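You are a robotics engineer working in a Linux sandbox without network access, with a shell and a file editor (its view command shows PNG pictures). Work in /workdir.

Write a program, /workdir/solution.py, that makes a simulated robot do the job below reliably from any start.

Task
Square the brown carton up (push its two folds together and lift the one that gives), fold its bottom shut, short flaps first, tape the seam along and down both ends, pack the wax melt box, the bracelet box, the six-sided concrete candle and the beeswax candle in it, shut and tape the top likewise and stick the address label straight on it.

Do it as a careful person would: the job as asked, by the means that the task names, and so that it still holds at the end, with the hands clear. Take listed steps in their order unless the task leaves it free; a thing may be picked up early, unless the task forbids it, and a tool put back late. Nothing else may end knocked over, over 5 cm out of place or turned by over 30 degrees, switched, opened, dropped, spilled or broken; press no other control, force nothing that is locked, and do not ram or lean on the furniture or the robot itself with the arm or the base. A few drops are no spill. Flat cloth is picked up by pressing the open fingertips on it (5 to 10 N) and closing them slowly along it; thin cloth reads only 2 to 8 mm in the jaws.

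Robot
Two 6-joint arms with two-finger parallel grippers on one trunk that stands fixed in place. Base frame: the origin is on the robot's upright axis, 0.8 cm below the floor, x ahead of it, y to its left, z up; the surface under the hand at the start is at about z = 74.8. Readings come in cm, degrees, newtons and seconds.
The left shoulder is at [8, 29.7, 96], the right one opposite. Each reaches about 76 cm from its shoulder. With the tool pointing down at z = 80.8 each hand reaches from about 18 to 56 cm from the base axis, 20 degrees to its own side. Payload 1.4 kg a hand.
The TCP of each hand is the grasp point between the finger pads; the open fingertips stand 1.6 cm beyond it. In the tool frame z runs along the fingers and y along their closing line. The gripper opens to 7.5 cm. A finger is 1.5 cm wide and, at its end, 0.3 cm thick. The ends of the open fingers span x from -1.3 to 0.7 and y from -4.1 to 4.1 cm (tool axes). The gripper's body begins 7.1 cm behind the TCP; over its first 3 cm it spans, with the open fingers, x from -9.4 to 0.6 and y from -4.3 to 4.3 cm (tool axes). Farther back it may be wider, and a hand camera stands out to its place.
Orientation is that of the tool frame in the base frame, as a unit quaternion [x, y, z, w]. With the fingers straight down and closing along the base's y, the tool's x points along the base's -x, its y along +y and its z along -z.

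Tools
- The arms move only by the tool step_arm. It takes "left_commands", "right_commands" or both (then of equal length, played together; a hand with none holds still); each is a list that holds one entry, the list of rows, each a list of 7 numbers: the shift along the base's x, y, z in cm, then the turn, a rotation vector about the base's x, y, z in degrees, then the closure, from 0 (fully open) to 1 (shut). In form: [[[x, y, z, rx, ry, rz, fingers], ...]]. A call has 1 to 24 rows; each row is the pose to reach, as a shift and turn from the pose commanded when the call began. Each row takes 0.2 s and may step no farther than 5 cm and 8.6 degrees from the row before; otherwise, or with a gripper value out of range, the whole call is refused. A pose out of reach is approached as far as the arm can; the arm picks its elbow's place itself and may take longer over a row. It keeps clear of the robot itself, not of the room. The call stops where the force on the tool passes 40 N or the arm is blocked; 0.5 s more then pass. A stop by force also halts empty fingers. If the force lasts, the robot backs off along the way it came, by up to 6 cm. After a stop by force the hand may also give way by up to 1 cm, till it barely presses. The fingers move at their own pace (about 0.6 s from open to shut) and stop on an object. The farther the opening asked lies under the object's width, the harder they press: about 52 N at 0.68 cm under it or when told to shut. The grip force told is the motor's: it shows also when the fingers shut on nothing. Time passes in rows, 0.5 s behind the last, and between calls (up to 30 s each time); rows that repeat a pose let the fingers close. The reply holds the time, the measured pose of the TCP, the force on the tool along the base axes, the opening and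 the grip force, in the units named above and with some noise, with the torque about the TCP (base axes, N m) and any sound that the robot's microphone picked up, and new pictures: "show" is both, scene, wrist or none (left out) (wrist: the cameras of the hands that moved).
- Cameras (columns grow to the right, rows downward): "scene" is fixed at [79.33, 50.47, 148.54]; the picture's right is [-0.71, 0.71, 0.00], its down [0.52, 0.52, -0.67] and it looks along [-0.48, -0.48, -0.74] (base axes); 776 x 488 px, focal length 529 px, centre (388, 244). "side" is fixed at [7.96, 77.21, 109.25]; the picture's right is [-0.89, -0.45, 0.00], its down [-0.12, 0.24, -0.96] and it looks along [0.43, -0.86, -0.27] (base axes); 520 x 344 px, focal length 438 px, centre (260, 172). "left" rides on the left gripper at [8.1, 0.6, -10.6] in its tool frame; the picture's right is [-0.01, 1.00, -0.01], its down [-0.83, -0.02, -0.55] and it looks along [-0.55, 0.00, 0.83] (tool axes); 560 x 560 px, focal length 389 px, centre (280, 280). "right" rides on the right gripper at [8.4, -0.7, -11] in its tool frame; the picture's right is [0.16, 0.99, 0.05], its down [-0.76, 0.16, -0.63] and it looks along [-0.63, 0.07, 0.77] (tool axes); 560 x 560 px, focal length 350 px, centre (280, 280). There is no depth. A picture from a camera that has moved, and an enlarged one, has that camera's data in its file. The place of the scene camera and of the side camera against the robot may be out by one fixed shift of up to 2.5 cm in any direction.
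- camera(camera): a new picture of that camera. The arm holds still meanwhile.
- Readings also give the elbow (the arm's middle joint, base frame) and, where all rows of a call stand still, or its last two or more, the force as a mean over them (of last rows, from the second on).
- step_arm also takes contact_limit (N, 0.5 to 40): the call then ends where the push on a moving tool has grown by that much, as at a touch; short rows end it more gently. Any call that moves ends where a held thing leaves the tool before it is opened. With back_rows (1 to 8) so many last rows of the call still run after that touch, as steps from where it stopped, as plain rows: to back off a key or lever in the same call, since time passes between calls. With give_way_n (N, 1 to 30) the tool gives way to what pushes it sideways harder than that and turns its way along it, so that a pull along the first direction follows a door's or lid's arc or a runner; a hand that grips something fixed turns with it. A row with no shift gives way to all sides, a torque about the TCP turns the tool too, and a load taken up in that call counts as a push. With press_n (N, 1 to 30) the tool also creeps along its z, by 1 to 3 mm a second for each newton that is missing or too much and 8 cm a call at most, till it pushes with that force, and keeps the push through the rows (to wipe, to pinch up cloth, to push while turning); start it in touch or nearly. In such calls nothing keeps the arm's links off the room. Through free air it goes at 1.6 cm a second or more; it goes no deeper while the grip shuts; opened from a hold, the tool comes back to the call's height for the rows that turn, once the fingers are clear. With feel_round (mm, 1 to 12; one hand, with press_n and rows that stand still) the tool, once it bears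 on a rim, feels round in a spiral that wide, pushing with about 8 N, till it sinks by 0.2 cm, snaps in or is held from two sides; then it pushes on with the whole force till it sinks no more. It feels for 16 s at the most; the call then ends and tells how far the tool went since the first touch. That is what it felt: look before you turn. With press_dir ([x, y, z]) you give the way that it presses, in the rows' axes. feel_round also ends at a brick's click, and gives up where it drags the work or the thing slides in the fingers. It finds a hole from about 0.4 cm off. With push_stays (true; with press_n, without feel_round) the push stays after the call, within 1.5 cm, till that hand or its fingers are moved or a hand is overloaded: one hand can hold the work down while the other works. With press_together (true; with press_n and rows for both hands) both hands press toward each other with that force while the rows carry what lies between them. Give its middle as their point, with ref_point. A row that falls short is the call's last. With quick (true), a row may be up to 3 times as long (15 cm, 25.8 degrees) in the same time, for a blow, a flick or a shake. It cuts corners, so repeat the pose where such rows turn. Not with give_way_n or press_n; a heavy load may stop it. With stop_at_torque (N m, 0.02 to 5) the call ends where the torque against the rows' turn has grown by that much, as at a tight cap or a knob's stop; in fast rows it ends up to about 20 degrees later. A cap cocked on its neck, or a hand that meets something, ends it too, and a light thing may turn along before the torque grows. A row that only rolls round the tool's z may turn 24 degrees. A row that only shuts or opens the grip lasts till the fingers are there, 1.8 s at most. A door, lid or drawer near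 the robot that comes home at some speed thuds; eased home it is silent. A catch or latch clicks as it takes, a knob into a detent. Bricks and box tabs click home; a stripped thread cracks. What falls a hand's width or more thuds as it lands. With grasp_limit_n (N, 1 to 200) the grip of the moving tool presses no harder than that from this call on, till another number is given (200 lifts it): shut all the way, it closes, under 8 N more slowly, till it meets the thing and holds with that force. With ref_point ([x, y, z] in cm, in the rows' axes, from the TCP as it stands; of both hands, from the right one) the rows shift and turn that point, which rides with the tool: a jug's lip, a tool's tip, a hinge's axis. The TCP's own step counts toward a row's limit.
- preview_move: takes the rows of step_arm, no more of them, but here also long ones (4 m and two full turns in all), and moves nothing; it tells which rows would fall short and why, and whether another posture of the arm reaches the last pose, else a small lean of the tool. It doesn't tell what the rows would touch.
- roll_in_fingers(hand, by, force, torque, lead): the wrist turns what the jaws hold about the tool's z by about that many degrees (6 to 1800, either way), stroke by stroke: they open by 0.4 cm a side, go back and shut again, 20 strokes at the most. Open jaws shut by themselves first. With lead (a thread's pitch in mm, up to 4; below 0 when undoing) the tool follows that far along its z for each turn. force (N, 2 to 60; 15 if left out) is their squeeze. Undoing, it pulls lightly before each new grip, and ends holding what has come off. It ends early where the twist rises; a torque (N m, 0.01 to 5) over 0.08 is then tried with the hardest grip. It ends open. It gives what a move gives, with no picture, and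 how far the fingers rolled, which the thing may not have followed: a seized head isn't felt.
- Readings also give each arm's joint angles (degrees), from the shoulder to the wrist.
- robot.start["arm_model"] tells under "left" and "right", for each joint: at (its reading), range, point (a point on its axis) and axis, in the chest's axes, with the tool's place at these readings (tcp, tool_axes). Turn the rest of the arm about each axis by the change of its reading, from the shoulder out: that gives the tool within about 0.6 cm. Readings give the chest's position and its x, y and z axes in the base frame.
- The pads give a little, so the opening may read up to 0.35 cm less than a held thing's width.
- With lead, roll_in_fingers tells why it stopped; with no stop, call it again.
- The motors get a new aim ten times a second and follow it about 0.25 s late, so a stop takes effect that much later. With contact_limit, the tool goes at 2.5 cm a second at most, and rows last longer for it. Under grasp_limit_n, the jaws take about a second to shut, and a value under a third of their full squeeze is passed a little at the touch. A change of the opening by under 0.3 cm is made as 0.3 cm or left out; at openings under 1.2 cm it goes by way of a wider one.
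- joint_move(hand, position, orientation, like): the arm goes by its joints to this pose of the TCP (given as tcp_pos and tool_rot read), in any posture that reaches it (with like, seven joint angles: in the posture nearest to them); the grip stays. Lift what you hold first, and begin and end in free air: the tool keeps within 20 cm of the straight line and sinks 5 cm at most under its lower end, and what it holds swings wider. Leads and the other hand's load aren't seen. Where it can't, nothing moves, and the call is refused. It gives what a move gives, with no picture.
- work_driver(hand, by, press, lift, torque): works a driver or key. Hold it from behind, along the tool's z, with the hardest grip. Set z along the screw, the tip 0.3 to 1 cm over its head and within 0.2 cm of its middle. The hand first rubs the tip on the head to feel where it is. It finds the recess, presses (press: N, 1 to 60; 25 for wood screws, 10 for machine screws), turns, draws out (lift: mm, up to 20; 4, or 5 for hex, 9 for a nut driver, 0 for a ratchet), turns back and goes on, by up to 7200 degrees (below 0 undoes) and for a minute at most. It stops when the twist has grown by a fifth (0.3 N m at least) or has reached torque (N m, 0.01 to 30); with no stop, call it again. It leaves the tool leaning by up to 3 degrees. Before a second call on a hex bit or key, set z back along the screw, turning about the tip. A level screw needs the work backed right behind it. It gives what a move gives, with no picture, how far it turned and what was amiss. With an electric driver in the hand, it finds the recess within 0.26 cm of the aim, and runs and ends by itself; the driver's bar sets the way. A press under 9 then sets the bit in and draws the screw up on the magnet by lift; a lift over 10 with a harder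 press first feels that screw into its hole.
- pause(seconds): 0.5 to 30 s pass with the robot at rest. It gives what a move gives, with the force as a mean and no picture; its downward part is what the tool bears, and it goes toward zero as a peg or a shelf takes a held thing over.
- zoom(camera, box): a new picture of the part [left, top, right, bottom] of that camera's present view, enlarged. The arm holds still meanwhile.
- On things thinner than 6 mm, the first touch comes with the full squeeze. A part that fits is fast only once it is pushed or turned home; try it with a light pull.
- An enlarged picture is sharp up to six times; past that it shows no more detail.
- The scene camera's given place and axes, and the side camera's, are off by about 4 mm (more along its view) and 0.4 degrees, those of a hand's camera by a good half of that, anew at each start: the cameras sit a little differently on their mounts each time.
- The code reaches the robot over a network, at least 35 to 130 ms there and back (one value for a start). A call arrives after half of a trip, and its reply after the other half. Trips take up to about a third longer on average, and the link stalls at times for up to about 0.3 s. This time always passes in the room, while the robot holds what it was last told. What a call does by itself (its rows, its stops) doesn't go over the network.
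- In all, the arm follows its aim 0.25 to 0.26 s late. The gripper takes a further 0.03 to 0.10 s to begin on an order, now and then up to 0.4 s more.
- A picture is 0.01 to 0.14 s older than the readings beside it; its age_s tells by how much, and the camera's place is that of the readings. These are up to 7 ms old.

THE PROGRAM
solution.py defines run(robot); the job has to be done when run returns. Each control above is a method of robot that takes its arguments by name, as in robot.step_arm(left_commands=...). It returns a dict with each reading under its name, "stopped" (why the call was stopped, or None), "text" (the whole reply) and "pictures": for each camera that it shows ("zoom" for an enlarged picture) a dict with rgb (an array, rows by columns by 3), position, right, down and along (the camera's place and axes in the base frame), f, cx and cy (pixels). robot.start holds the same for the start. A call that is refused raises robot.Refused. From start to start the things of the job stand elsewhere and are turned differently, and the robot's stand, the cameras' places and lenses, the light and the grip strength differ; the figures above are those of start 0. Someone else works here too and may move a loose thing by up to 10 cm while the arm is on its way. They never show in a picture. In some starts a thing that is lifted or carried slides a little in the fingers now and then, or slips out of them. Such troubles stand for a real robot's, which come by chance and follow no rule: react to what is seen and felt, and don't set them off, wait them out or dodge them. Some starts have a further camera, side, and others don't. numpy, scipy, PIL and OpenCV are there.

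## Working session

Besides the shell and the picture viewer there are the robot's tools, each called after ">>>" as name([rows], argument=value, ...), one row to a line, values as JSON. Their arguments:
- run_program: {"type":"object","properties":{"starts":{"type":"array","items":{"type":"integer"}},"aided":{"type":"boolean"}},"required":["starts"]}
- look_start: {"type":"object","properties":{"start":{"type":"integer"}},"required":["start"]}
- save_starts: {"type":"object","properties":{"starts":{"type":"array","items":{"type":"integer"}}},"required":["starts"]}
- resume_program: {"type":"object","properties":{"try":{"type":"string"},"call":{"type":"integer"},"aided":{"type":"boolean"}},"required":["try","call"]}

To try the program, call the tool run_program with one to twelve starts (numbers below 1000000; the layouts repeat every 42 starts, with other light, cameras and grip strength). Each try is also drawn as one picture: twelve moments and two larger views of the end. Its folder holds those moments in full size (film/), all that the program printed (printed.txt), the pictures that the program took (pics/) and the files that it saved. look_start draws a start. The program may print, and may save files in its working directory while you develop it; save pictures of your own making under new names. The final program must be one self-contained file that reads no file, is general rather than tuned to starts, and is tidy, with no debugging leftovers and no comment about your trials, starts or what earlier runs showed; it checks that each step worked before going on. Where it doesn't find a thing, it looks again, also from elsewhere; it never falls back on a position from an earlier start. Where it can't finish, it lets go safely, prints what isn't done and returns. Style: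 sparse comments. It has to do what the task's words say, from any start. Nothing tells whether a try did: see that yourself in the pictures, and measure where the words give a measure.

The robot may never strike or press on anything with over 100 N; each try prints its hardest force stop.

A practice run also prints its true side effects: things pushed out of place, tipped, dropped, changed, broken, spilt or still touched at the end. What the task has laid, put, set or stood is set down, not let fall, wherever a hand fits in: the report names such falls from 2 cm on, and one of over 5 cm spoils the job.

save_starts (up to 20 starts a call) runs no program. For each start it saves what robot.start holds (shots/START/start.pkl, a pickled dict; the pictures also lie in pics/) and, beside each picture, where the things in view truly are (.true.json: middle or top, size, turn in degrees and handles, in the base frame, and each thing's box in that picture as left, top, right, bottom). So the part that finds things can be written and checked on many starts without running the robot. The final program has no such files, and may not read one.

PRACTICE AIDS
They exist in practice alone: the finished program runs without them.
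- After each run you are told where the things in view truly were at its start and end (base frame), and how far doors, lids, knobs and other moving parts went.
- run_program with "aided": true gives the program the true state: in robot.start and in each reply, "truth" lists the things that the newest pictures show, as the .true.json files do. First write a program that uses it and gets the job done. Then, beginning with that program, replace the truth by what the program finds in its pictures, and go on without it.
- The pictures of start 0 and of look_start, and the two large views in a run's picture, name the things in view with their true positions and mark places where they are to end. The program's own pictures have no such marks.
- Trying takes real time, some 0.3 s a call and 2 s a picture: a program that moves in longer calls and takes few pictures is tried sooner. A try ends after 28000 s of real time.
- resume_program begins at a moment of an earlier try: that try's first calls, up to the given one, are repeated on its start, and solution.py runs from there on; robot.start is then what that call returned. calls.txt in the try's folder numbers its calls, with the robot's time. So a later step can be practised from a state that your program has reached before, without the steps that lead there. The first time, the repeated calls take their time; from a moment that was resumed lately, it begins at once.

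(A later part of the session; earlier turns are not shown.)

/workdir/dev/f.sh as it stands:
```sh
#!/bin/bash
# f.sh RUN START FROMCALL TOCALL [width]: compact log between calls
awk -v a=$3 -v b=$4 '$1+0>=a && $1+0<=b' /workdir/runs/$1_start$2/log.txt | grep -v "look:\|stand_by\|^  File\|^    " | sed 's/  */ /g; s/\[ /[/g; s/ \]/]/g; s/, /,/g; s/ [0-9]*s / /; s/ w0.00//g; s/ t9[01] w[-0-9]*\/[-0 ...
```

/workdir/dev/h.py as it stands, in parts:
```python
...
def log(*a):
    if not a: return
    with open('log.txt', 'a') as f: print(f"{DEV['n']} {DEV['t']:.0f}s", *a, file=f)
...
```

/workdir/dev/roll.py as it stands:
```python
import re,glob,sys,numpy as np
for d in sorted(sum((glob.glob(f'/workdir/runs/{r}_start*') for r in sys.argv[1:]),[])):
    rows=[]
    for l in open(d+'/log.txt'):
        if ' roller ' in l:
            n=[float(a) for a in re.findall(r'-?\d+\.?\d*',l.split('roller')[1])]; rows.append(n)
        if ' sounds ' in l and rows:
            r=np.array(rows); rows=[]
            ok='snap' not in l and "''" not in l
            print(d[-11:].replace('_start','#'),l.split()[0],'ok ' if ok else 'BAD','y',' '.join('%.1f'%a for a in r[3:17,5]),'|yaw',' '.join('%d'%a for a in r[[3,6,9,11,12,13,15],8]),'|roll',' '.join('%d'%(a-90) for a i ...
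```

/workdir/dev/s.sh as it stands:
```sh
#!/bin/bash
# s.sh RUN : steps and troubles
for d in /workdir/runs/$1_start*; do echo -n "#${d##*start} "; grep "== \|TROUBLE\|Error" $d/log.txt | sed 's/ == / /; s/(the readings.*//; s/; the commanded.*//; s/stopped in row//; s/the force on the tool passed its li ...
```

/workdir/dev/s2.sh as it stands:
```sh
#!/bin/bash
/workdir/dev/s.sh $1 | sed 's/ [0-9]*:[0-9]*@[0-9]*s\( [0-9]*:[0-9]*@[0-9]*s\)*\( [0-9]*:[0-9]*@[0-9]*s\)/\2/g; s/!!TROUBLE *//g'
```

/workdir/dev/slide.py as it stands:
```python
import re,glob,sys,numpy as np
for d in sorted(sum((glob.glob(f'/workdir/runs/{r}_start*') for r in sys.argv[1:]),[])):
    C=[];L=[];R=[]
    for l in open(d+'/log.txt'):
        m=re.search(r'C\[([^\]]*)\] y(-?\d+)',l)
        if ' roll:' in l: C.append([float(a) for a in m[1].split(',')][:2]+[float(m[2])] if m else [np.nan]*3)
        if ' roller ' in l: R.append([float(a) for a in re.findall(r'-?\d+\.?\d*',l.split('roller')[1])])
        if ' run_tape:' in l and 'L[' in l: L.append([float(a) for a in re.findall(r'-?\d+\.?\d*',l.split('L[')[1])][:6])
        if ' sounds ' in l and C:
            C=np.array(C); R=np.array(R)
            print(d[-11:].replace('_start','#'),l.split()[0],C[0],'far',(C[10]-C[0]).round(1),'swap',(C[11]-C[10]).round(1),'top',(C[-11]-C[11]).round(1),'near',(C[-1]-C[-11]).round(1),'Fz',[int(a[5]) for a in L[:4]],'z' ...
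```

>>> run_program(starts=[45,58,59,62,63,64,65,84,85], aided=true)

```text
start 45: the program ran to its end; ended at 1308 s after 665 calls; force stops 0; side effects: none; picture: runs/081_start45/film.png
truly, at the start (base frame, cm): brown carton middle [47.7, -0.6, 75.1], turned -71.0 degrees; wax melt box middle [69.7, 29.7, 76.1], turned -103.0 degrees; brown carton inside top [43.3, -2.1, 82.8], turned -71.0 degrees; bracelet box middle [57.2, 24.9, 76.3], turned -77.0 degrees; six-sided concrete candle middle [45.3, 20.7, 77.1], turned 20.0 degrees; beeswax candle middle [41.3, 43.5, 78.8], turned 4.0 degrees; address label middle [72.1, -48.9, 82.4], turned -95.0 degrees; brown carton left bottom flap middle [38.5, -0.5, 75.8], turned to 0.0 degrees (shut 90.0, open 0.0); brown carton front bottom flap middle [39.1, -3.5, 75.1], turned to 0.0 degrees (shut 90.0, open 0.0); brown carton back bottom flap middle [43.9, -17.7, 76.0], turned to 0.3 degrees (shut 90.0, open 0.0); brown carton left wall middle [46.8, 2.3, 75.8], turned to 2.0 degrees (shut 90.0, open 0.0); brown carton right bottom flap middle [45.2, -20.4, 75.3], turned to -0.0 degrees (shut 90.0, open 0.0); brown carton back wall middle [52.5, -14.8, 76.0], turned to 178.0 degrees (shut 90.0, open 0.0); brown carton right wall middle [53.5, -17.6, 75.3], turned to 2.0 degrees (shut 90.0, open 0.0); brown carton left top flap middle [55.1, 5.1, 75.8], turned to 0.0 degrees (shut 90.0, open 0.0); brown carton front top flap middle [56.4, 2.4, 75.1], turned to 0.0 degrees (shut 90.0, open 0.0)
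truly, at the end (base frame, cm): brown carton middle [43.7, 5.7, 80.4], turned 35.0 degrees; wax melt box middle [53.2, 3.0, 76.9], turned -145.0 degrees; brown carton inside top [48.1, -0.5, 75.7], turned 35.0 degrees; bracelet box middle [53.9, 2.8, 79.5], turned 40.0 degrees; six-sided concrete candle middle [43.3, -6.1, 77.8], turned 65.0 degrees; beeswax candle middle [46.8, -0.3, 79.3], turned -135.0 degrees; address label middle [48.1, -4.1, 85.9], turned -54.0 degrees; red tape gun middle [52.7, -31.9, 77.8], turned -49.0 degrees
truly, parts that move: brown carton left bottom flap turns from 90 (shut) to 0 (open) degrees: 0 at the start, 0 to 149.8 on the way, 89.7 at the end; brown carton front bottom flap turns from 90 (shut) to 0 (open) degrees: 0 at the start, 0 to 90.6 on the way, 90 at the end; brown carton back bottom flap turns from 90 (shut) to 0 (open) degrees: 0.3 at the start, -12.3 to 90.8 on the way, 90 at the end; brown carton left wall turns from 90 (shut) to 0 (open) degrees: 2 at the start, 2 to 135 on the way, 89.3 at the end; brown carton right bottom flap turns from 90 (shut) to 0 (open) degrees: -0 at the start, -0 to 153.5 on the way, 89.7 at the end; brown carton back wall turns from 90 (shut) to 0 (open) degrees: 178 at the start, 45 to 178 on the way, 90.7 at the end; brown carton right wall turns from 90 (shut) to 0 (open) degrees: 2 at the start, 2 to 135 on the way, 89.3 at the end; brown carton left top flap turns from 90 (shut) to 0 (open) degrees: 0 at the start, -109.9 to 97.8 on the way, 89.9 at the end
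cpu 74 s, 348 MB

start 58: the program ran to its end; ended at 1305 s after 691 calls; force stops 0; side effects: none; picture: runs/081_start58/film.png
truly, at the start (base frame, cm): brown carton middle [41.2, 3.6, 74.6], turned -76.0 degrees; wax melt box middle [61.0, 28.3, 75.7], turned 59.0 degrees; brown carton inside top [36.6, 2.5, 82.3], turned -76.0 degrees; bracelet box middle [49.5, 22.1, 75.9], turned 44.0 degrees; six-sided concrete candle middle [64.8, 11.0, 76.6], turned -177.0 degrees; beeswax candle middle [49.9, 37.3, 78.3], turned 85.0 degrees; address label middle [68.3, -40.2, 81.9], turned -98.0 degrees; brown carton back bottom flap middle [35.8, -13.1, 75.5], turned to 0.0 degrees (shut 90.0, open 0.0); brown carton front bottom flap middle [32.3, 1.4, 74.6], turned to 0.0 degrees (shut 90.0, open 0.0); brown carton left bottom flap middle [32.0, 4.4, 75.3], turned to 0.0 degrees (shut 90.0, open 0.0); brown carton back wall middle [44.7, -11.0, 75.5], turned to 178.0 degrees (shut 90.0, open 0.0); brown carton left wall middle [40.5, 6.5, 75.3], turned to 2.0 degrees (shut 90.0, open 0.0); brown carton right wall middle [45.4, -13.9, 74.9], turned to 2.0 degrees (shut 90.0, open 0.0); brown carton back top flap middle [53.6, -8.8, 75.5], turned to 0.0 degrees (shut 90.0, open 0.0); brown carton front top flap middle [50.1, 5.7, 74.6], turned to 0.0 degrees (shut 90.0, open 0.0); brown carton left top flap middle [49.0, 8.6, 75.3], turned to 0.0 degrees (shut 90.0, open 0.0)
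truly, at the end (base frame, cm): brown carton middle [45.7, 6.2, 79.9], turned 34.0 degrees; wax melt box middle [55.5, 2.6, 76.4], turned -146.0 degrees; brown carton inside top [49.9, -0.2, 75.2], turned 34.0 degrees; bracelet box middle [55.5, 2.8, 79.3], turned -147.0 degrees; six-sided concrete candle middle [44.5, -4.4, 77.3], turned 62.0 degrees; beeswax candle middle [48.7, 0.5, 78.8], turned 30.0 degrees; address label middle [50.0, -3.8, 85.4], turned -56.0 degrees; red tape gun middle [45.7, -29.5, 77.3], turned -29.0 degrees; brown carton left wall middle [41.3, -6.0, 79.9], turned to 87.4 degrees (shut 90.0, open 0.0); brown carton left top flap middle [44.4, -3.7, 84.8], turned to 89.9 degrees (shut 90.0, open 0.0)
truly, parts that move: brown carton back bottom flap turns from 90 (shut) to 0 (open) degrees: 0 at the start, -12.8 to 90.5 on the way, 90 at the end; brown carton front bottom flap turns from 90 (shut) to 0 (open) degrees: 0 at the start, -1.6 to 90.4 on the way, 90 at the end; brown carton left bottom flap turns from 90 (shut) to 0 (open) degrees: 0 at the start, 0 to 147.6 on the way, 89.7 at the end; brown carton back wall turns from 90 (shut) to 0 (open) degrees: 178 at the start, 49.9 to 178 on the way, 92.6 at the end; brown carton left wall turns from 90 (shut) to 0 (open) degrees: 2 at the start, 2 to 130.1 on the way, 87.4 at the end; brown carton right wall turns from 90 (shut) to 0 (open) degrees: 2 at the start, 2 to 130.1 on the way, 87.4 at the end; brown carton back top flap turns from 90 (shut) to 0 (open) degrees: 0 at the start, -1.5 to 90.3 on the way, 90.2 at the end; brown carton front top flap turns from 90 (shut) to 0 (open) degrees: 0 at the start, -1 to 90.3 on the way, 90.2 at the end
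cpu 80 s, 347 MB

start 59: the program ran to its end; ended at 1207 s after 609 calls; force stops 0; side effects: none; picture: runs/081_start59/film.png
truly, at the start (base frame, cm): brown carton middle [48.9, 9.7, 73.9], turned -130.0 degrees; wax melt box middle [60.9, 31.3, 75.0], turned -59.0 degrees; brown carton inside top [45.2, 12.7, 81.6], turned -130.0 degrees; bracelet box middle [60.8, 42.4, 75.2], turned -92.0 degrees; six-sided concrete candle middle [43.7, 32.2, 75.9], turned 10.0 degrees; beeswax candle middle [34.5, 29.2, 77.5], turned -95.0 degrees; address label middle [52.0, -44.2, 81.3], turned -102.0 degrees; brown carton right bottom flap middle [30.6, 1.4, 74.2], turned to -0.0 degrees (shut 90.0, open 0.0); brown carton back bottom flap middle [32.3, 4.0, 74.8], turned to 0.0 degrees (shut 90.0, open 0.0); brown carton right wall middle [37.4, -4.1, 74.2], turned to 2.0 degrees (shut 90.0, open 0.0); brown carton back wall middle [39.3, -1.8, 74.8], turned to 178.0 degrees (shut 90.0, open 0.0); brown carton left bottom flap middle [44.0, 17.6, 74.6], turned to 0.0 degrees (shut 90.0, open 0.0); brown carton front bottom flap middle [41.8, 15.6, 73.9], turned to 0.0 degrees (shut 90.0, open 0.0); brown carton right top flap middle [44.1, -9.7, 74.2], turned to -0.0 degrees (shut 90.0, open 0.0); brown carton back top flap middle [46.3, -7.6, 74.8], turned to 0.0 degrees (shut 90.0, open 0.0); brown carton left wall middle [50.8, 12.1, 74.6], turned to 2.0 degrees (shut 90.0, open 0.0)
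truly, at the end (base frame, cm): brown carton middle [42.7, 4.7, 79.3], turned 35.0 degrees; wax melt box middle [52.8, 1.7, 75.7], turned 36.0 degrees; brown carton inside top [47.1, -1.6, 74.5], turned 35.0 degrees; bracelet box middle [53.0, 1.5, 78.4], turned -142.0 degrees; six-sided concrete candle middle [42.0, -7.0, 76.6], turned -52.0 degrees; beeswax candle middle [45.9, -1.2, 77.8], turned -62.0 degrees; address label middle [48.2, -5.2, 84.7], turned -57.0 degrees; label feeder middle [54.5, -44.8, 77.5], turned -102.0 degrees; red tape gun middle [49.8, -24.3, 76.7], turned -16.0 degrees
truly, parts that move: brown carton right bottom flap turns from 90 (shut) to 0 (open) degrees: -0 at the start, -0 to 150.7 on the way, 89.7 at the end; brown carton back bottom flap turns from 90 (shut) to 0 (open) degrees: 0 at the start, -12.4 to 90.5 on the way, 90 at the end; brown carton right wall turns from 90 (shut) to 0 (open) degrees: 2 at the start, 2 to 131 on the way, 88.5 at the end; brown carton back wall turns from 90 (shut) to 0 (open) degrees: 178 at the start, 49 to 178 on the way, 91.5 at the end; brown carton left bottom flap turns from 90 (shut) to 0 (open) degrees: 0 at the start, 0 to 151.1 on the way, 89.7 at the end; brown carton front bottom flap turns from 90 (shut) to 0 (open) degrees: 0 at the start, -1.5 to 90.4 on the way, 90 at the end; brown carton right top flap turns from 90 (shut) to 0 (open) degrees: -0 at the start, -108 to 96.5 on the way, 90 at the end; brown carton back top flap turns from 90 (shut) to 0 (open) degrees: 0 at the start, -6.2 to 90.3 on the way, 90.3 at the end
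cpu 69 s, 347 MB

start 62: the program ran to its end; ended at 1429 s after 725 calls; force stops 0; side effects: none; picture: runs/081_start62/film.png
truly, at the start (base frame, cm): brown carton middle [47.9, 9.6, 73.8], turned -100.0 degrees; wax melt box middle [67.6, 2.8, 75.0], turned -102.0 degrees; brown carton inside top [43.3, 10.4, 81.5], turned -100.0 degrees; bracelet box middle [48.3, 33.5, 75.2], turned 40.0 degrees; six-sided concrete candle middle [59.9, 37.2, 75.9], turned -63.0 degrees; beeswax candle middle [39.4, 44.2, 77.6], turned 158.0 degrees; address label middle [45.0, -51.4, 81.1], turned -102.0 degrees; brown carton left bottom flap middle [39.8, 14.1, 74.4], turned to 0.0 degrees (shut 90.0, open 0.0); brown carton front bottom flap middle [38.9, 11.2, 73.8], turned to 0.0 degrees (shut 90.0, open 0.0); brown carton left wall middle [48.4, 12.6, 74.4], turned to 2.0 degrees (shut 90.0, open 0.0); label feeder middle [47.5, -52.0, 77.4], turned -102.0 degrees; red tape gun middle [45.3, -29.5, 76.5], turned 36.0 degrees; brown carton back bottom flap middle [36.3, -3.6, 74.7], turned to 0.0 degrees (shut 90.0, open 0.0); brown carton left top flap middle [57.0, 11.1, 74.4], turned to 0.0 degrees (shut 90.0, open 0.0); brown carton front top flap middle [56.9, 8.0, 73.8], turned to 0.0 degrees (shut 90.0, open 0.0); brown carton right bottom flap middle [36.2, -6.6, 74.0], turned to -0.0 degrees (shut 90.0, open 0.0)
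truly, at the end (base frame, cm): brown carton middle [43.7, 5.6, 79.1], turned 36.0 degrees; wax melt box middle [53.4, 2.4, 75.7], turned -144.0 degrees; brown carton inside top [48.2, -0.6, 74.4], turned 36.0 degrees; bracelet box middle [53.1, 3.6, 78.6], turned -143.0 degrees; six-sided concrete candle middle [44.2, -6.5, 76.6], turned 76.0 degrees; beeswax candle middle [46.8, 0.2, 78.1], turned -169.0 degrees; address label middle [48.8, -4.1, 84.6], turned -54.0 degrees; label feeder middle [47.5, -52.0, 77.4], turned -102.0 degrees; red tape gun middle [45.5, -30.1, 76.5], turned 35.0 degrees; brown carton left wall middle [39.7, -6.9, 79.1], turned to 88.7 degrees (shut 90.0, open 0.0); brown carton left top flap middle [42.8, -4.5, 84.0], turned to 89.9 degrees (shut 90.0, open 0.0)
truly, parts that move: brown carton left bottom flap turns from 90 (shut) to 0 (open) degrees: 0 at the start, 0 to 148.9 on the way, 89.7 at the end; brown carton front bottom flap turns from 90 (shut) to 0 (open) degrees: 0 at the start, -0.2 to 90.5 on the way, 90 at the end; brown carton left wall turns from 90 (shut) to 0 (open) degrees: 2 at the start, 2 to 132.3 on the way, 88.7 at the end; brown carton back bottom flap turns from 90 (shut) to 0 (open) degrees: 0 at the start, -12.1 to 90.7 on the way, 90 at the end; brown carton left top flap turns from 90 (shut) to 0 (open) degrees: 0 at the start, -111.4 to 99.2 on the way, 89.9 at the end; brown carton front top flap turns from 90 (shut) to 0 (open) degrees: 0 at the start, -8.3 to 90.3 on the way, 90.2 at the end; brown carton right bottom flap turns from 90 (shut) to 0 (open) degrees: -0 at the start, -0 to 154.1 on the way, 89.7 at the end; brown carton back wall turns from 90 (shut) to 0 (open) degrees: 178 at the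 start, 47.7 to 178 on the way, 91.3 at the end
cpu 86 s, 347 MB

start 63: the program ran to its end; ended at 1529 s after 775 calls; force stops 0; side effects: none; picture: runs/081_start63/film.png
truly, at the start (base frame, cm): brown carton middle [32.7, 16.4, 73.7], turned -92.0 degrees; wax melt box middle [35.4, 31.9, 74.9], turned 161.0 degrees; brown carton inside top [28.0, 16.6, 81.3], turned -92.0 degrees; bracelet box middle [47.9, 40.3, 75.1], turned 161.0 degrees; six-sided concrete candle middle [37.5, 41.4, 75.5], turned -77.0 degrees; beeswax candle middle [56.3, 25.8, 77.1], turned 109.0 degrees; address label middle [41.4, -40.1, 81.0], turned -120.0 degrees; brown carton back bottom flap middle [22.9, 1.8, 74.6], turned to 0.0 degrees (shut 90.0, open 0.0); brown carton back wall middle [32.0, 1.4, 74.6], turned to 178.0 degrees (shut 90.0, open 0.0); brown carton right bottom flap middle [23.2, -1.2, 73.9], turned to -0.0 degrees (shut 90.0, open 0.0); brown carton right wall middle [31.9, -1.6, 73.9], turned to 2.0 degrees (shut 90.0, open 0.0); brown carton back top flap middle [41.2, 1.1, 74.6], turned to 0.0 degrees (shut 90.0, open 0.0); brown carton right top flap middle [40.6, -1.9, 73.9], turned to -0.0 degrees (shut 90.0, open 0.0); brown carton front bottom flap middle [23.5, 16.8, 73.7], turned to 0.0 degrees (shut 90.0, open 0.0); brown carton left bottom flap middle [24.1, 19.8, 74.3], turned to 0.0 degrees (shut 90.0, open 0.0); brown carton left wall middle [32.8, 19.4, 74.3], turned to 2.0 degrees (shut 90.0, open 0.0)
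truly, at the end (base frame, cm): brown carton middle [44.5, 5.9, 79.0], turned 35.0 degrees; wax melt box middle [54.2, 2.4, 75.6], turned -146.0 degrees; brown carton inside top [48.9, -0.4, 74.3], turned 35.0 degrees; bracelet box middle [54.3, 3.0, 78.5], turned 35.0 degrees; six-sided concrete candle middle [43.7, -5.9, 76.2], turned -64.0 degrees; beeswax candle middle [47.0, 0.5, 77.6], turned 131.0 degrees; address label middle [48.8, -4.1, 84.5], turned -58.0 degrees; label feeder middle [43.6, -41.4, 77.2], turned -120.0 degrees; red tape gun middle [49.4, -21.0, 76.4], turned -3.0 degrees
truly, parts that move: brown carton back bottom flap turns from 90 (shut) to 0 (open) degrees: 0 at the start, -10.1 to 90.5 on the way, 90 at the end; brown carton back wall turns from 90 (shut) to 0 (open) degrees: 178 at the start, 46.4 to 178 on the way, 90.7 at the end; brown carton right bottom flap turns from 90 (shut) to 0 (open) degrees: -0 at the start, -0 to 146.3 on the way, 89.7 at the end; brown carton right wall turns from 90 (shut) to 0 (open) degrees: 2 at the start, 2 to 133.6 on the way, 89.3 at the end; brown carton back top flap turns from 90 (shut) to 0 (open) degrees: 0 at the start, -5.8 to 90.3 on the way, 90.2 at the end; brown carton right top flap turns from 90 (shut) to 0 (open) degrees: -0 at the start, -103.8 to 94.5 on the way, 89.9 at the end; brown carton front bottom flap turns from 90 (shut) to 0 (open) degrees: 0 at the start, -9.4 to 90.4 on the way, 90 at the end; brown carton left bottom flap turns from 90 (shut) to 0 (open) degrees: 0 at the start, 0 to 151.8 on the way, 89.7 at the end
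cpu 91 s, 347 MB

start 64: the program ran to its end; ended at 1265 s after 616 calls; force stops 0; side effects: none; picture: runs/081_start64/film.png
truly, at the start (base frame, cm): brown carton middle [43.5, 17.3, 73.8], turned -2.0 degrees; wax melt box middle [36.0, 40.3, 74.9], turned 123.0 degrees; brown carton inside top [43.3, 12.6, 81.5], turned -2.0 degrees; bracelet box middle [62.1, 47.6, 75.1], turned 158.0 degrees; six-sided concrete candle middle [40.7, 58.5, 75.6], turned -95.0 degrees; beeswax candle middle [29.0, 30.7, 77.2], turned -48.0 degrees; address label middle [47.9, -39.2, 81.2], turned -58.0 degrees; brown carton left top flap middle [40.9, 26.2, 74.5], turned to 0.0 degrees (shut 90.0, open 0.0); brown carton left bottom flap middle [40.1, 8.7, 74.5], turned to 0.0 degrees (shut 90.0, open 0.0); brown carton front top flap middle [43.9, 26.5, 73.8], turned to 0.0 degrees (shut 90.0, open 0.0); brown carton front bottom flap middle [43.1, 8.2, 73.8], turned to 0.0 degrees (shut 90.0, open 0.0); brown carton left wall middle [40.5, 17.5, 74.5], turned to 2.0 degrees (shut 90.0, open 0.0); red tape gun middle [44.1, -15.7, 76.5], turned 55.0 degrees; brown carton back top flap middle [58.9, 25.8, 74.7], turned to 0.0 degrees (shut 90.0, open 0.0); brown carton back bottom flap middle [58.1, 7.6, 74.7], turned to 0.0 degrees (shut 90.0, open 0.0); brown carton right top flap middle [61.9, 25.3, 74.1], turned to -0.0 degrees (shut 90.0, open 0.0)
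truly, at the end (base frame, cm): brown carton middle [42.3, 4.6, 79.1], turned 41.0 degrees; wax melt box middle [52.1, 2.5, 75.6], turned 40.0 degrees; brown carton inside top [47.3, -1.3, 74.4], turned 41.0 degrees; bracelet box middle [52.2, 2.6, 78.4], turned -139.0 degrees; six-sided concrete candle middle [41.9, -7.1, 76.4], turned -111.0 degrees; beeswax candle middle [45.8, -0.7, 77.5], turned -17.0 degrees; address label middle [48.1, -5.0, 84.6], turned -48.0 degrees; label feeder middle [50.1, -37.8, 77.4], turned -58.0 degrees; red tape gun middle [50.0, -21.6, 76.5], turned 26.0 degrees; brown carton left wall middle [39.1, -8.3, 79.1], turned to 90.4 degrees (shut 90.0, open 0.0); brown carton left top flap middle [42.0, -5.8, 84.1], turned to 90.0 degrees (shut 90.0, open 0.0)
truly, parts that move: brown carton left top flap turns from 90 (shut) to 0 (open) degrees: 0 at the start, -111 to 99.7 on the way, 90 at the end; brown carton left bottom flap turns from 90 (shut) to 0 (open) degrees: 0 at the start, 0 to 152.7 on the way, 89.7 at the end; brown carton front top flap turns from 90 (shut) to 0 (open) degrees: 0 at the start, -2.5 to 90.3 on the way, 90.2 at the end; brown carton front bottom flap turns from 90 (shut) to 0 (open) degrees: 0 at the start, 0 to 90.7 on the way, 90 at the end; brown carton left wall turns from 90 (shut) to 0 (open) degrees: 2 at the start, 2 to 133.4 on the way, 90.4 at the end; brown carton back top flap turns from 90 (shut) to 0 (open) degrees: 0 at the start, -7 to 90.3 on the way, 90.3 at the end; brown carton back bottom flap turns from 90 (shut) to 0 (open) degrees: 0 at the start, -12.9 to 90.9 on the way, 90 at the end; brown carton right top flap turns from 90 (shut) to 0 (open) degrees: -0 at the start, -116.5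 to 99.5 on the way, 90 at the end
cpu 73 s, 347 MB

start 65: the program ran to its end; ended at 914 s after 473 calls; force stops 0; side effects: none; picture: runs/081_start65/film.png
truly, at the start (base frame, cm): brown carton middle [37.3, 3.6, 75.2], turned -99.0 degrees; wax melt box middle [61.3, 12.8, 76.3], turned -77.0 degrees; brown carton inside top [32.6, 4.3, 82.8], turned -99.0 degrees; bracelet box middle [35.7, 40.9, 76.5], turned 148.0 degrees; six-sided concrete candle middle [30.7, 25.5, 77.1], turned -99.0 degrees; beeswax candle middle [53.5, 23.5, 78.7], turned 128.0 degrees; address label middle [44.6, -47.4, 82.5], turned -74.0 degrees; brown carton back bottom flap middle [25.9, -9.8, 76.1], turned to 0.0 degrees (shut 90.0, open 0.0); brown carton front bottom flap middle [28.2, 5.0, 75.2], turned to 0.0 degrees (shut 90.0, open 0.0); brown carton right bottom flap middle [25.8, -12.8, 75.4], turned to -0.0 degrees (shut 90.0, open 0.0); brown carton back wall middle [34.9, -11.2, 76.1], turned to 178.0 degrees (shut 90.0, open 0.0); brown carton left bottom flap middle [29.1, 7.9, 75.8], turned to 0.0 degrees (shut 90.0, open 0.0); brown carton right wall middle [34.5, -14.2, 75.4], turned to 2.0 degrees (shut 90.0, open 0.0); brown carton left wall middle [37.7, 6.6, 75.8], turned to 2.0 degrees (shut 90.0, open 0.0); brown carton back top flap middle [44.0, -12.6, 76.1], turned to 0.0 degrees (shut 90.0, open 0.0); brown carton left top flap middle [46.4, 5.2, 75.8], turned to 0.0 degrees (shut 90.0, open 0.0)
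truly, at the end (base frame, cm): brown carton middle [43.2, 5.2, 87.9], turned -148.0 degrees; wax melt box middle [59.8, 27.5, 76.3], turned -75.0 degrees; brown carton inside top [47.3, -1.3, 92.6], turned -148.0 degrees; bracelet box middle [35.7, 40.9, 76.5], turned 148.0 degrees; six-sided concrete candle middle [30.7, 25.5, 77.1], turned -99.0 degrees; beeswax candle middle [50.1, 41.1, 78.7], turned 157.0 degrees; address label middle [44.6, -47.4, 82.5], turned -74.0 degrees; label feeder middle [47.1, -46.7, 78.7], turned -74.0 degrees; brown carton right wall middle [38.6, -6.9, 87.9], turned to 92.0 degrees (shut 90.0, open 0.0); brown carton right bottom flap middle [41.7, -4.7, 92.7], turned to 91.5 degrees (shut 90.0, open 0.0); brown carton right top flap middle [38.6, -6.9, 79.1], turned to 0.1 degrees (shut 90.0, open 0.0)
truly, parts that move: brown carton back bottom flap turns from 90 (shut) to 0 (open) degrees: 0 at the start, -12.2 to 90.6 on the way, 90.3 at the end; brown carton front bottom flap turns from 90 (shut) to 0 (open) degrees: 0 at the start, -0.2 to 90.5 on the way, 90.3 at the end; brown carton right bottom flap turns from 90 (shut) to 0 (open) degrees: -0 at the start, -0 to 151.9 on the way, 91.5 at the end; brown carton back wall turns from 90 (shut) to 0 (open) degrees: 178 at the start, 47.8 to 178 on the way, 88 at the end; brown carton left bottom flap turns from 90 (shut) to 0 (open) degrees: 0 at the start, 0 to 151.2 on the way, 91.2 at the end; brown carton right wall turns from 90 (shut) to 0 (open) degrees: 2 at the start, 2 to 132.2 on the way, 92 at the end; brown carton left wall turns from 90 (shut) to 0 (open) degrees: 2 at the start, 2 to 132.2 on the way, 92 at the end; brown carton back top flap turns from 90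 (shut) to 0 (open) degrees: 0 at the start, -2.6 to 7.9 on the way, 0.2 at the end
FAILED 7 tape Failed('the tape gun was not found')
cpu 92 s, 347 MB

start 84: the program ran to its end; ended at 1232 s after 623 calls; force stops 0; side effects: none; picture: runs/081_start84/film.png
truly, at the start (base frame, cm): brown carton middle [42.5, 2.2, 75.0], turned -105.0 degrees; wax melt box middle [27.2, 27.2, 76.1], turned -126.0 degrees; brown carton inside top [37.9, 3.4, 82.6], turned -105.0 degrees; bracelet box middle [52.2, 29.0, 76.2], turned 141.0 degrees; six-sided concrete candle middle [38.9, 31.5, 77.0], turned 159.0 degrees; beeswax candle middle [33.1, 36.9, 78.6], turned -90.0 degrees; address label middle [43.3, -48.4, 82.3], turned -105.0 degrees; brown carton back bottom flap middle [29.7, -9.9, 75.9], turned to 0.0 degrees (shut 90.0, open 0.0); brown carton back wall middle [38.6, -12.3, 75.9], turned to 178.0 degrees (shut 90.0, open 0.0); brown carton front bottom flap middle [33.7, 4.5, 75.0], turned to 0.0 degrees (shut 90.0, open 0.0); brown carton left bottom flap middle [34.8, 7.4, 75.6], turned to 0.0 degrees (shut 90.0, open 0.0); brown carton left wall middle [43.3, 5.1, 75.6], turned to 2.0 degrees (shut 90.0, open 0.0); brown carton back top flap middle [47.4, -14.7, 75.9], turned to 0.0 degrees (shut 90.0, open 0.0); brown carton front top flap middle [51.3, -0.2, 75.0], turned to 0.0 degrees (shut 90.0, open 0.0); red tape gun middle [40.4, -32.9, 77.7], turned 29.0 degrees; brown carton left top flap middle [51.7, 2.8, 75.6], turned to 0.0 degrees (shut 90.0, open 0.0)
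truly, at the end (base frame, cm): brown carton middle [40.0, 9.5, 80.3], turned 41.0 degrees; wax melt box middle [50.5, 7.2, 76.8], turned -140.0 degrees; brown carton inside top [45.1, 3.8, 75.6], turned 41.0 degrees; bracelet box middle [50.6, 7.4, 79.5], turned 42.0 degrees; six-sided concrete candle middle [40.6, -2.1, 77.7], turned 131.0 degrees; beeswax candle middle [44.0, 4.1, 79.0], turned -48.0 degrees; address label middle [46.0, 0.8, 85.8], turned -48.0 degrees; red tape gun middle [39.6, -32.8, 77.7], turned 30.0 degrees; label feeder middle [45.8, -49.1, 78.5], turned -105.0 degrees; brown carton front top flap middle [42.5, 6.7, 85.6], turned to 90.2 degrees (shut 90.0, open 0.0); brown carton right top flap middle [50.4, 8.3, 85.2], turned to 89.9 degrees (shut 90.0, open 0.0)
truly, parts that move: brown carton back bottom flap turns from 90 (shut) to 0 (open) degrees: 0 at the start, -12.2 to 90.7 on the way, 90 at the end; brown carton back wall turns from 90 (shut) to 0 (open) degrees: 178 at the start, 49.4 to 178 on the way, 91.2 at the end; brown carton front bottom flap turns from 90 (shut) to 0 (open) degrees: 0 at the start, -1.9 to 90.5 on the way, 90 at the end; brown carton left bottom flap turns from 90 (shut) to 0 (open) degrees: 0 at the start, 0 to 146.8 on the way, 89.7 at the end; brown carton left wall turns from 90 (shut) to 0 (open) degrees: 2 at the start, 2 to 130.6 on the way, 88.8 at the end; brown carton back top flap turns from 90 (shut) to 0 (open) degrees: 0 at the start, -0.4 to 90.3 on the way, 90.2 at the end; brown carton front top flap turns from 90 (shut) to 0 (open) degrees: 0 at the start, -8.5 to 90.3 on the way, 90.2 at the end; brown carton left top flap turns from 90 (shut) to 0 (open) degrees: 0 at the start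, -108 to 97.4 on the way, 89.9 at the end
cpu 76 s, 347 MB

start 85: the program ran to its end; ended at 1100 s after 555 calls; force stops 0; side effects: none; picture: runs/081_start85/film.png
truly, at the start (base frame, cm): brown carton middle [39.3, 11.7, 73.7], turned -92.0 degrees; wax melt box middle [46.1, 38.5, 74.8], turned -168.0 degrees; brown carton inside top [34.6, 11.9, 81.4], turned -92.0 degrees; bracelet box middle [60.2, 24.2, 75.0], turned -57.0 degrees; six-sided concrete candle middle [31.4, 34.4, 75.5], turned -82.0 degrees; beeswax candle middle [35.9, 46.3, 77.1], turned -26.0 degrees; address label middle [39.1, -45.5, 81.0], turned -99.0 degrees; brown carton back bottom flap middle [29.5, -2.9, 74.6], turned to 0.0 degrees (shut 90.0, open 0.0); brown carton right bottom flap middle [29.8, -6.0, 74.0], turned to -0.0 degrees (shut 90.0, open 0.0); brown carton left bottom flap middle [30.7, 15.0, 74.3], turned to 0.0 degrees (shut 90.0, open 0.0); brown carton back wall middle [38.6, -3.3, 74.6], turned to 178.0 degrees (shut 90.0, open 0.0); brown carton front bottom flap middle [30.2, 12.0, 73.7], turned to 0.0 degrees (shut 90.0, open 0.0); brown carton right wall middle [38.5, -6.4, 74.0], turned to 2.0 degrees (shut 90.0, open 0.0); brown carton left wall middle [39.4, 14.7, 74.3], turned to 2.0 degrees (shut 90.0, open 0.0); brown carton back top flap middle [47.8, -3.7, 74.6], turned to 0.0 degrees (shut 90.0, open 0.0); brown carton left top flap middle [48.1, 14.3, 74.3], turned to 0.0 degrees (shut 90.0, open 0.0)
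truly, at the end (base frame, cm): brown carton middle [43.9, 5.1, 79.0], turned 34.0 degrees; wax melt box middle [53.1, 2.2, 75.5], turned 35.0 degrees; brown carton inside top [48.2, -1.2, 74.3], turned 34.0 degrees; bracelet box middle [53.0, 1.8, 78.3], turned -144.0 degrees; six-sided concrete candle middle [43.0, -6.8, 76.3], turned -55.0 degrees; beeswax candle middle [46.5, -0.8, 77.6], turned -3.0 degrees; address label middle [48.2, -4.6, 84.5], turned -55.0 degrees; label feeder middle [41.7, -46.0, 77.3], turned -99.0 degrees; red tape gun middle [33.8, -28.2, 76.4], turned 31.0 degrees; brown carton left wall middle [39.5, -7.2, 79.0], turned to 89.7 degrees (shut 90.0, open 0.0); brown carton left top flap middle [42.6, -5.1, 83.9], turned to 90.0 degrees (shut 90.0, open 0.0)
truly, parts that move: brown carton back bottom flap turns from 90 (shut) to 0 (open) degrees: 0 at the start, -12 to 90.8 on the way, 90 at the end; brown carton right bottom flap turns from 90 (shut) to 0 (open) degrees: -0 at the start, -0 to 151.2 on the way, 89.7 at the end; brown carton left bottom flap turns from 90 (shut) to 0 (open) degrees: 0 at the start, 0 to 150.2 on the way, 89.7 at the end; brown carton back wall turns from 90 (shut) to 0 (open) degrees: 178 at the start, 45.8 to 178 on the way, 90.3 at the end; brown carton front bottom flap turns from 90 (shut) to 0 (open) degrees: 0 at the start, 0 to 90.7 on the way, 90 at the end; brown carton right wall turns from 90 (shut) to 0 (open) degrees: 2 at the start, 2 to 134.2 on the way, 89.7 at the end; brown carton left wall turns from 90 (shut) to 0 (open) degrees: 2 at the start, 2 to 134.2 on the way, 89.7 at the end; brown carton back top flap turns from 90 (shut) to 0 (open) degrees: 0 at the start, -0.9 to 90.3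 on the way, 90.3 at the end
cpu 64 s, 347 MB
```

```bash
cd /workdir; dev/s2.sh 081 | cut -c1-400
```

```text
#45 17:649@1287s 
#58 10:352@678s [392 742s 5 (left hand): the held thing left the tool] [457 846s 6 (left hand): the held thing left the tool] 17:675@1284s 
#59 17:593@1186s 
#62 8:306@597s [326 650s the carton does not swing over] 10:382@769s [443 875s 10 (left hand): the held thing left the tool] [504 977s 5 (left hand): the held thing left the tool] 17:709@1408s 
#63 14:609@1198s [648 1271s the tape did not run off in one piece] 17:758@1502s 
#64 17:599@1237s 
#65 7:212@458s [251 535s the tape did not run off in one piece] [285 608s 7 (right hand): the held thing left the tool] [342 696s the tape gun was not found] [361 738s the long flaps are not shut] [415 817s the tape gun was not found] [469 901s the tape gun was not found] 
#84 8:250@490s [271 547s the carton does not swing over] 17:607@1208s 
#85 17:539@1077s 
```

```bash
cd /workdir; python3 dev/roll.py 081 | sed 's/ 0\./ ./g; s/-0\./-./g'; grep -h "sounds" runs/081_start6[35]/log.txt; python3 dev/slide.py 081 | grep "#6[35]" | sed 's/  */ /g; s/\[ /[/g; s/ \]/]/g; s/\[0. 0. 0.\]/-/g'
```

```text
081#45 277 ok  y -.0 -.3 -.3 .2 .5 .3 .2 .2 -.2 .1 -.2 -.4 -.5 -.3 |yaw -13 -3 5 4 5 4 2 |roll 1 3 3 3 |z .5 1.1 1.0 .9 x9 7.2
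081#45 599 ok  y .2 .1 .2 .7 1.0 .5 .6 .6 .6 .5 .4 -.0 -.1 .0 |yaw -10 1 9 9 9 8 5 |roll 2 6 6 6 |z .5 1.0 1.1 1.1 x9 7.2
081#58 294 ok  y .2 .1 .1 .7 1.2 1.2 1.2 1.2 -.1 .2 -.2 -.4 -.8 -.7 |yaw -15 -4 8 4 5 4 2 |roll 0 5 2 3 |z .3 1.1 1.0 1.1 x9 6.4
081#58 624 ok  y .3 .3 .2 .3 1.2 .7 .6 .4 .3 .4 .2 .0 -.5 -.4 |yaw -14 -4 6 5 6 5 3 |roll 0 4 3 4 |z .2 1.1 1.0 1.0 x9 7.7
081#59 264 ok  y -.1 -.2 -.5 -.3 .2 .4 .5 -.1 -.4 -.2 -.7 -.9 -1.1 -.9 |yaw -16 -7 3 2 3 2 0 |roll -1 2 2 2 |z -.2 .5 .8 .7 x9 7.6
081#59 544 ok  y .4 .0 .1 .4 .3 .8 .6 .3 .3 .3 .1 -.4 -.3 -.4 |yaw -17 -6 3 2 3 2 1 |roll -1 2 2 2 |z .1 .9 1.1 1.1 x9 7.8
081#62 300 ok  y -.1 -.5 -.4 .1 .2 .4 .1 -.2 -.5 -.4 -.7 -.8 -1.1 -.9 |yaw -17 -6 3 3 3 2 1 |roll 0 2 2 2 |z .3 1.0 .9 .9 x9 7.3
081#62 658 ok  y -.0 -.3 -.4 -.0 .3 .1 -.1 -.1 -.4 -.1 -.4 -.6 -.8 -.7 |yaw -16 -5 3 3 3 3 1 |roll -1 2 2 2 |z .4 .9 .9 1.0 x9 7.8
081#63 340 ok  y -.4 -.6 -.7 -.0 -.3 .3 .2 -.1 -.5 -.3 -.4 -.7 -.7 -.7 |yaw -19 -9 -1 -1 -1 -1 -2 |roll -2 0 0 0 |z .4 .7 .9 .8 x9 7.7
081#63 648 BAD y -.9 -1.0 -.8 -.4 -.3 -.4 -.5 -.5 -.6 -.3 -.5 -.8 -.8 -.9 |yaw -21 -10 -2 -2 -2 -2 -3 |roll -3 0 0 0 |z .2 .9 .8 .9 x9 7.8
081#63 706 ok  y .1 -.1 -.1 .5 1.0 .8 .5 .5 .2 .5 .4 .1 -.0 .1 |yaw -21 -11 -2 -2 -2 -2 -3 |roll -3 0 0 0 |z .2 1.0 1.0 .9 x9 7.6
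081#64 251 ok  y -.4 -.7 -.6 -.2 -.5 -.0 .3 -.1 -.5 -.6 -.6 -1.1 -1.1 -1.0 |yaw -15 -5 3 3 3 3 1 |roll 0 2 2 2 |z .2 .6 .8 .8 x9 8.0
081#64 549 ok  y -.5 -.4 -.4 .2 -.2 .1 -.0 -.1 -.5 -.1 -.5 -.6 -.7 -.6 |yaw -17 -6 2 1 2 1 0 |roll -1 1 1 1 |z .3 .8 1.1 1.0 x9 7.8
081#65 251 BAD y 1.3 .8 .9 1.0 2.7 2.2 1.9 1.8 1.3 1.3 1.4 1.4 1.5 1.6 |yaw -5 0 12 12 11 10 9 |roll 4 7 6 6 |z -.4 .9 1.0 1.0 x9 6.9
081#84 244 ok  y -.3 -.6 -.3 .2 -.0 .1 .1 .1 -.3 -.3 -.5 -1.0 -1.0 -.9 |yaw -16 -5 2 2 3 2 1 |roll -1 1 1 1 |z .3 .9 1.0 .9 x9 7.6
081#84 558 ok  y .4 .1 .2 .5 1.0 .7 .5 .5 .4 .4 .1 -.1 -.4 -.2 |yaw -15 -5 4 4 4 4 2 |roll 0 2 2 2 |z .3 .9 1.0 .9 x9 7.7
081#85 228 ok  y -.1 -.6 -.5 .0 -.1 .2 .3 .0 -.3 -.1 -.4 -.6 -.8 -.6 |yaw -14 -5 4 3 3 3 1 |roll 0 2 1 2 |z .1 .7 1.1 .9 x9 8.0
081#85 489 ok  y -.8 -.8 -.9 -.3 .0 -.5 -.6 -.6 -.5 -.4 -.6 -.7 -.9 -.8 |yaw -16 -6 1 1 2 1 0 |roll 0 2 1 2 |z .4 .9 1.0 .9 x9 7.5
340 683s sounds ['riprip', 'ripripriprip, riprip', 'ripriprip']
648 1271s sounds ['', 'ripripripriprip', 'ripriprip, ']
706 1384s sounds ['ripriprip', 'ripripripriprip', 'ripriprip, ']
251 535s sounds ['riprip', 'snap', '']
081#63 340 [44.8 3.1 -147.] far [0. 0.1 0.] swap [-0.2 0.2 0.] top [-0.1 0.2 0.] near [0.7 -0.9 1.] Fz [28, -4, 15, 26] z [-1.9 -3.8 -6.]
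081#63 648 [44.3 6. 35.] far - swap - top - near - Fz [28, -5, 13, 27] z [-1.8 -3.8 -6.1]
081#63 706 [44.3 6. 35.] far [0.2 -0.1 0.] swap - top - near - Fz [31, -4, 14, 26] z [-1.7 -3.8 -6.]
081#65 251 [43.4 4.8 -148.] far - swap [-0.1 0.2 0.] top [0.2 -0.2 0.] near [0.5 -0.9 0.] Fz [29, -3, 16, 23] z [-1.7 -4.2 -6.4]
```

```bash
cd /workdir && cat > dev/gunhand.py <<'E'
import re,glob,sys,numpy as np
for d in sorted(sum((glob.glob(f'/workdir/runs/{r}_start*') for r in sys.argv[1:]),[])):
    rows=[];I=[]
    for l in open(d+'/log.txt'):
        if 'inhand tape' in l: I.append(re.sub(r' +',' ',l.split('gun')[1].split('ERR')[0]))
        if ' roller ' in l: rows.append([float(a) for a in re.findall(r'-?\d+\.?\d*',l.split('roller')[1])])
        if ' sounds ' in l and rows:
            r=np.array(rows); rows=[]
            if abs(r[12,8]-3.5)>2 or '081' in d: print(d[-11:].replace('_start','#'),l.split()[0],I[-2],'after',I[-1],'yaw',r[[0,2,3,5,6,7,9,12,-1],8],'dy',(r[:,5]-r[:,1])[[0,2,5,9,12,15]].round(1))
E
python3 dev/gunhand.py 076 080 081 | grep -v "080#45 [678][^0]" | sed 's/  */ /g; s/\[ /[/g; s/ \]/]/g; s/\. / /g; s/ 0\./ ./g; s/-0\./-./g'; dev/f.sh 081 65 200 214 150
```

```text
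080#45 602 .61 [0.5 -0 .2 -.3 -1.8 .1] after .58 [0.1 -.1 -.1 -.1 .4 -1.2] yaw [-1 -12 -12 -7 -1 0 6 9 4.] dy [0.3 -.1 .7 .3 .7 .5]
080#47 543 .5 [0.4 -.2 .1 .8 1 -1.9] after .55 [-.6 .2 -.1 -.6 11.4 1.1] yaw [4 -9 -10 -5 -1 5 9 8 3.] dy [0.4 .2 .8 .5 .6 .8]
080#53 531 .57 [0.1 .2 .2 -.6 -.2 1.2] after .64 [0 0 .3 .5 .4 .4] yaw [-3 -14 -14 -10 -3 1 5 6 -1.] dy [0 0 .6 .2 .2 .4]
080#58 295 .35 [-.3 -.3 -.1 -.5 1.4 -1.7] after .25 [0 .1 -.3 -.3 12.6 -.8] yaw [-1 -13 -14 -9 -2 -1 4 -17 -36.] dy [0.6 .2 1.1 2 .6 -.6]
080#60 553 .53 [0 -.1 -.1 -.4 -.8 -.4] after .54 [0.3 .1 -.3 .2 2.6 -.1] yaw [-1 -13 -13 -8 -3 2 6 6 2.] dy [0.3 -0 .6 .4 .1 .1]
081#45 277 .5 [0.1 -.1 .2 -.1 -1.4 -.2] after .65 [-.1 0 .1 0 1.4 -.6] yaw [-1 -13 -13 -10 -3 2 5 5 -2.] dy [0.3 -.3 .2 .1 -.1 -.1]
081#45 599 .41 [0.2 -0 -.1 .1 -.3 .] after .61 [-.4 -0 .7 0 8 -.8] yaw [1 -9 -10 -5 1 6 9 9 5.] dy [0.7 .2 .6 .5 .3 .4]
081#58 294 .37 [-.4 -.3 -0 -.5 .6 -1.6] after .6 [-.1 .1 -.2 -.3 2 -.4] yaw [-2 -14 -15 -11 -4 1 8 5 -4.] dy [0.4 0 .6 .1 -.1 -.1]
081#58 624 .4 [-0 -.2 -0 -.5 .8 -1.7] after .59 [0.2 .1 -.1 -0 3 -.6] yaw [-2 -14 -14 -9 -4 2 6 6 .] dy [0.5 .1 .6 .4 .2 .2]
081#59 264 .32 [0.2 -0 -0 .2 -.2 .1] after .53 [0.4 0 .2 -.2 -0 -.1] yaw [-3 -15 -16 -12 -7 -3 3 3 -4.] dy [-.4 -.4 0 -.1 -.6 -.7]
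081#59 544 .37 [0.4 -0 -.2 -.1 .1 -.7] after .61 [0.2 0 -.1 -.5 1.8 -.2] yaw [-3 -16 -17 -12 -6 -3 3 3 -2.] dy [0.3 -.1 .5 .2 .2 .2]
081#62 300 .49 [0.2 -.1 -.1 0 .5 .] after .59 [-.2 0 -.1 -.2 .3 -.3] yaw [-3 -15 -17 -13 -6 -2 3 3 -5.] dy [-.2 -.3 .1 -.2 -.5 -.5]
081#62 658 .49 [0.1 -.1 -.1 .1 .6 .] after .56 [-.1 0 -0 .1 2.3 -.5] yaw [-2 -15 -16 -12 -5 -1 3 3 -1.] dy [-.1 -.5 0 -.2 -.3 -.2]
081#63 340 .51 [-.6 -0 -.2 -.5 1.1 .8] after .3 [-.1 -.2 -.2 .3 .3 -.9] yaw [-5 -18 -19 -16 -9 -6 -1 -1 -7.] dy [-.5 -.5 -.1 -.2 -.5 -.3]
081#63 648 .49 [-.8 .1 -.3 -.5 2.4 .7] after .37 [0.6 -.1 -.2 .2 -.4 -.9] yaw [-4 -20 -21 -17 -10 -6 -2 -2 -9.] dy [-.7 -1 -.5 -.6 -.5 -.3]
081#63 706 .46 [-.7 -0 -.2 -.6 2.6 .5] after .37 [0.5 0 -.3 .1 -1 -.9] yaw [-5 -20 -21 -17 -11 -6 -2 -2 -9.] dy [-.3 -.3 .4 .4 .3 .4]
081#64 251 .42 [0.3 -.1 -0 .3 2.4 -.8] after .54 [0 .2 0 0 .8 -.1] yaw [1 -14 -15 -12 -5 -3 3 3 -2.] dy [0 -.4 -.1 -.3 -.7 -.6]
081#64 549 .54 [0.4 -.1 .1 .3 4.8 -.4] after .53 [0.2 .1 -.2 -.1 1.1 -.4] yaw [-1 -16 -17 -13 -6 -3 2 2 -3.] dy [-.7 -.4 .1 -.3 -.2 -.3]
081#65 251 .38 [0.1 0 .5 -.1 7.5 .3] after .38 [-0 -0 -.4 0 11.8 -.3] yaw [5 -5 -5 -4 0 8 12 11 8.] dy [1.9 1.3 1.7 1.5 1.2 1.6]
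081#84 244 .59 [-0 -.2 .2 -.2 .7 -.5] after .64 [0.3 .2 -.1 .1 .5 .] yaw [0 -15 -16 -12 -5 -2 2 3 -5.] dy [-.3 -.4 .2 0 -.4 -.6]
081#84 558 .57 [-0 -.2 .3 -.2 .1 -.5] after .64 [0.2 .2 -.1 -.2 1.7 .1] yaw [-2 -14 -15 -11 -5 0 4 4 -1.] dy [0.3 .2 .7 .4 .2 .2]
081#85 228 .59 [-.1 -.2 .1 0 .1 -.1] after .61 [0.6 .1 .3 -.3 -1 -.4] yaw [-1 -13 -14 -12 -5 -2 4 3 -3.] dy [0 -.3 .1 -.1 -.2 -.4]
081#85 489 .54 [0.1 -.2 -0 -.3 .8 -1.] after .63 [0.1 .1 .3 -.2 -.2 .3] yaw [-3 -15 -16 -13 -6 -1 1 2 -3.] dy [-.7 -.9 -.3 -.5 -.6 -.4]
202 see tape gun 0.63 [61.93 -44.09 77.85 284.9 0. 0. 1.] ERR(old)[0.4 0.4 -0.1] -0
203 pick:1194 R[58.6 -39.7 81.5] F[-11 -1 1] w5.00 m31 C[43.4,4.8,87.9] y-148 B93,92,90,90 T-,-,-,- 
204 see tape gun 0.61 [61.99 -43.84 77.85 285.36 0. 0. 1.] ERR[0.5 0.7 -0.1] 0
204 see tape gun 0.66 [61.95 -43.96 77.85 285.18 0. 0. 1.] ERR[0.5 0.5 -0.1] 0
205 pick:1198 R[58.8 -39.6 76.1] F[-4 -2 3] w5.00 m34 C[43.4,4.8,87.9] y-148 B93,92,90,90 T-,-,-,- 
206 take:1167 R[58.8 -39.7 76.] F[7 1 2] w2.20 m36 C[43.4,4.8,87.9] y-148 B93,92,90,90 T-,-,-,- 
207 pick:1201 R[59. -39.7 81.9] F[0 -1 -8] w2.20 m31 C[43.4,4.8,87.9] y-148 B93,92,90,90 T-,-,-,- 
209 take_gun:1840 R[48.1 0.7 110.5] F[-9 -1 -7] w2.20 m25 C[43.4,4.8,87.9] y-148 B93,92,90,90 T-,-,-,4 
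211 inhand tape gun 0.38 [0.1 0. 0.5 -0.1 7.5 0.3] ERR[0.8 0. 0.2] -37
212 == 7 tape
213 roll:1853 R[48.1 0.7 110.5] F[-8 -2 -8] w2.20 m25 C[43.4,4.8,87.9] y-148 B93,92,90,90 T-,-,-,4 
213 roller [15.1 -0.8 3.6] 35 true [14.9 1.1 3.] 36 5 91 f [1 2 -1] [0. 0.5 0.]
214 roll:1853 R[48.6 3.8 107.9] F[13 2 0] w2.20 m32 C[43.4,4.8,87.9] y-148 B93,92,90,90 T-,-,-,4 
214 roller [14.5 0.7 -1.1] 45 true [14.4 2.2 -1.7] 45 0 93 f [0 0 0] [0. 0.1 0.]
```

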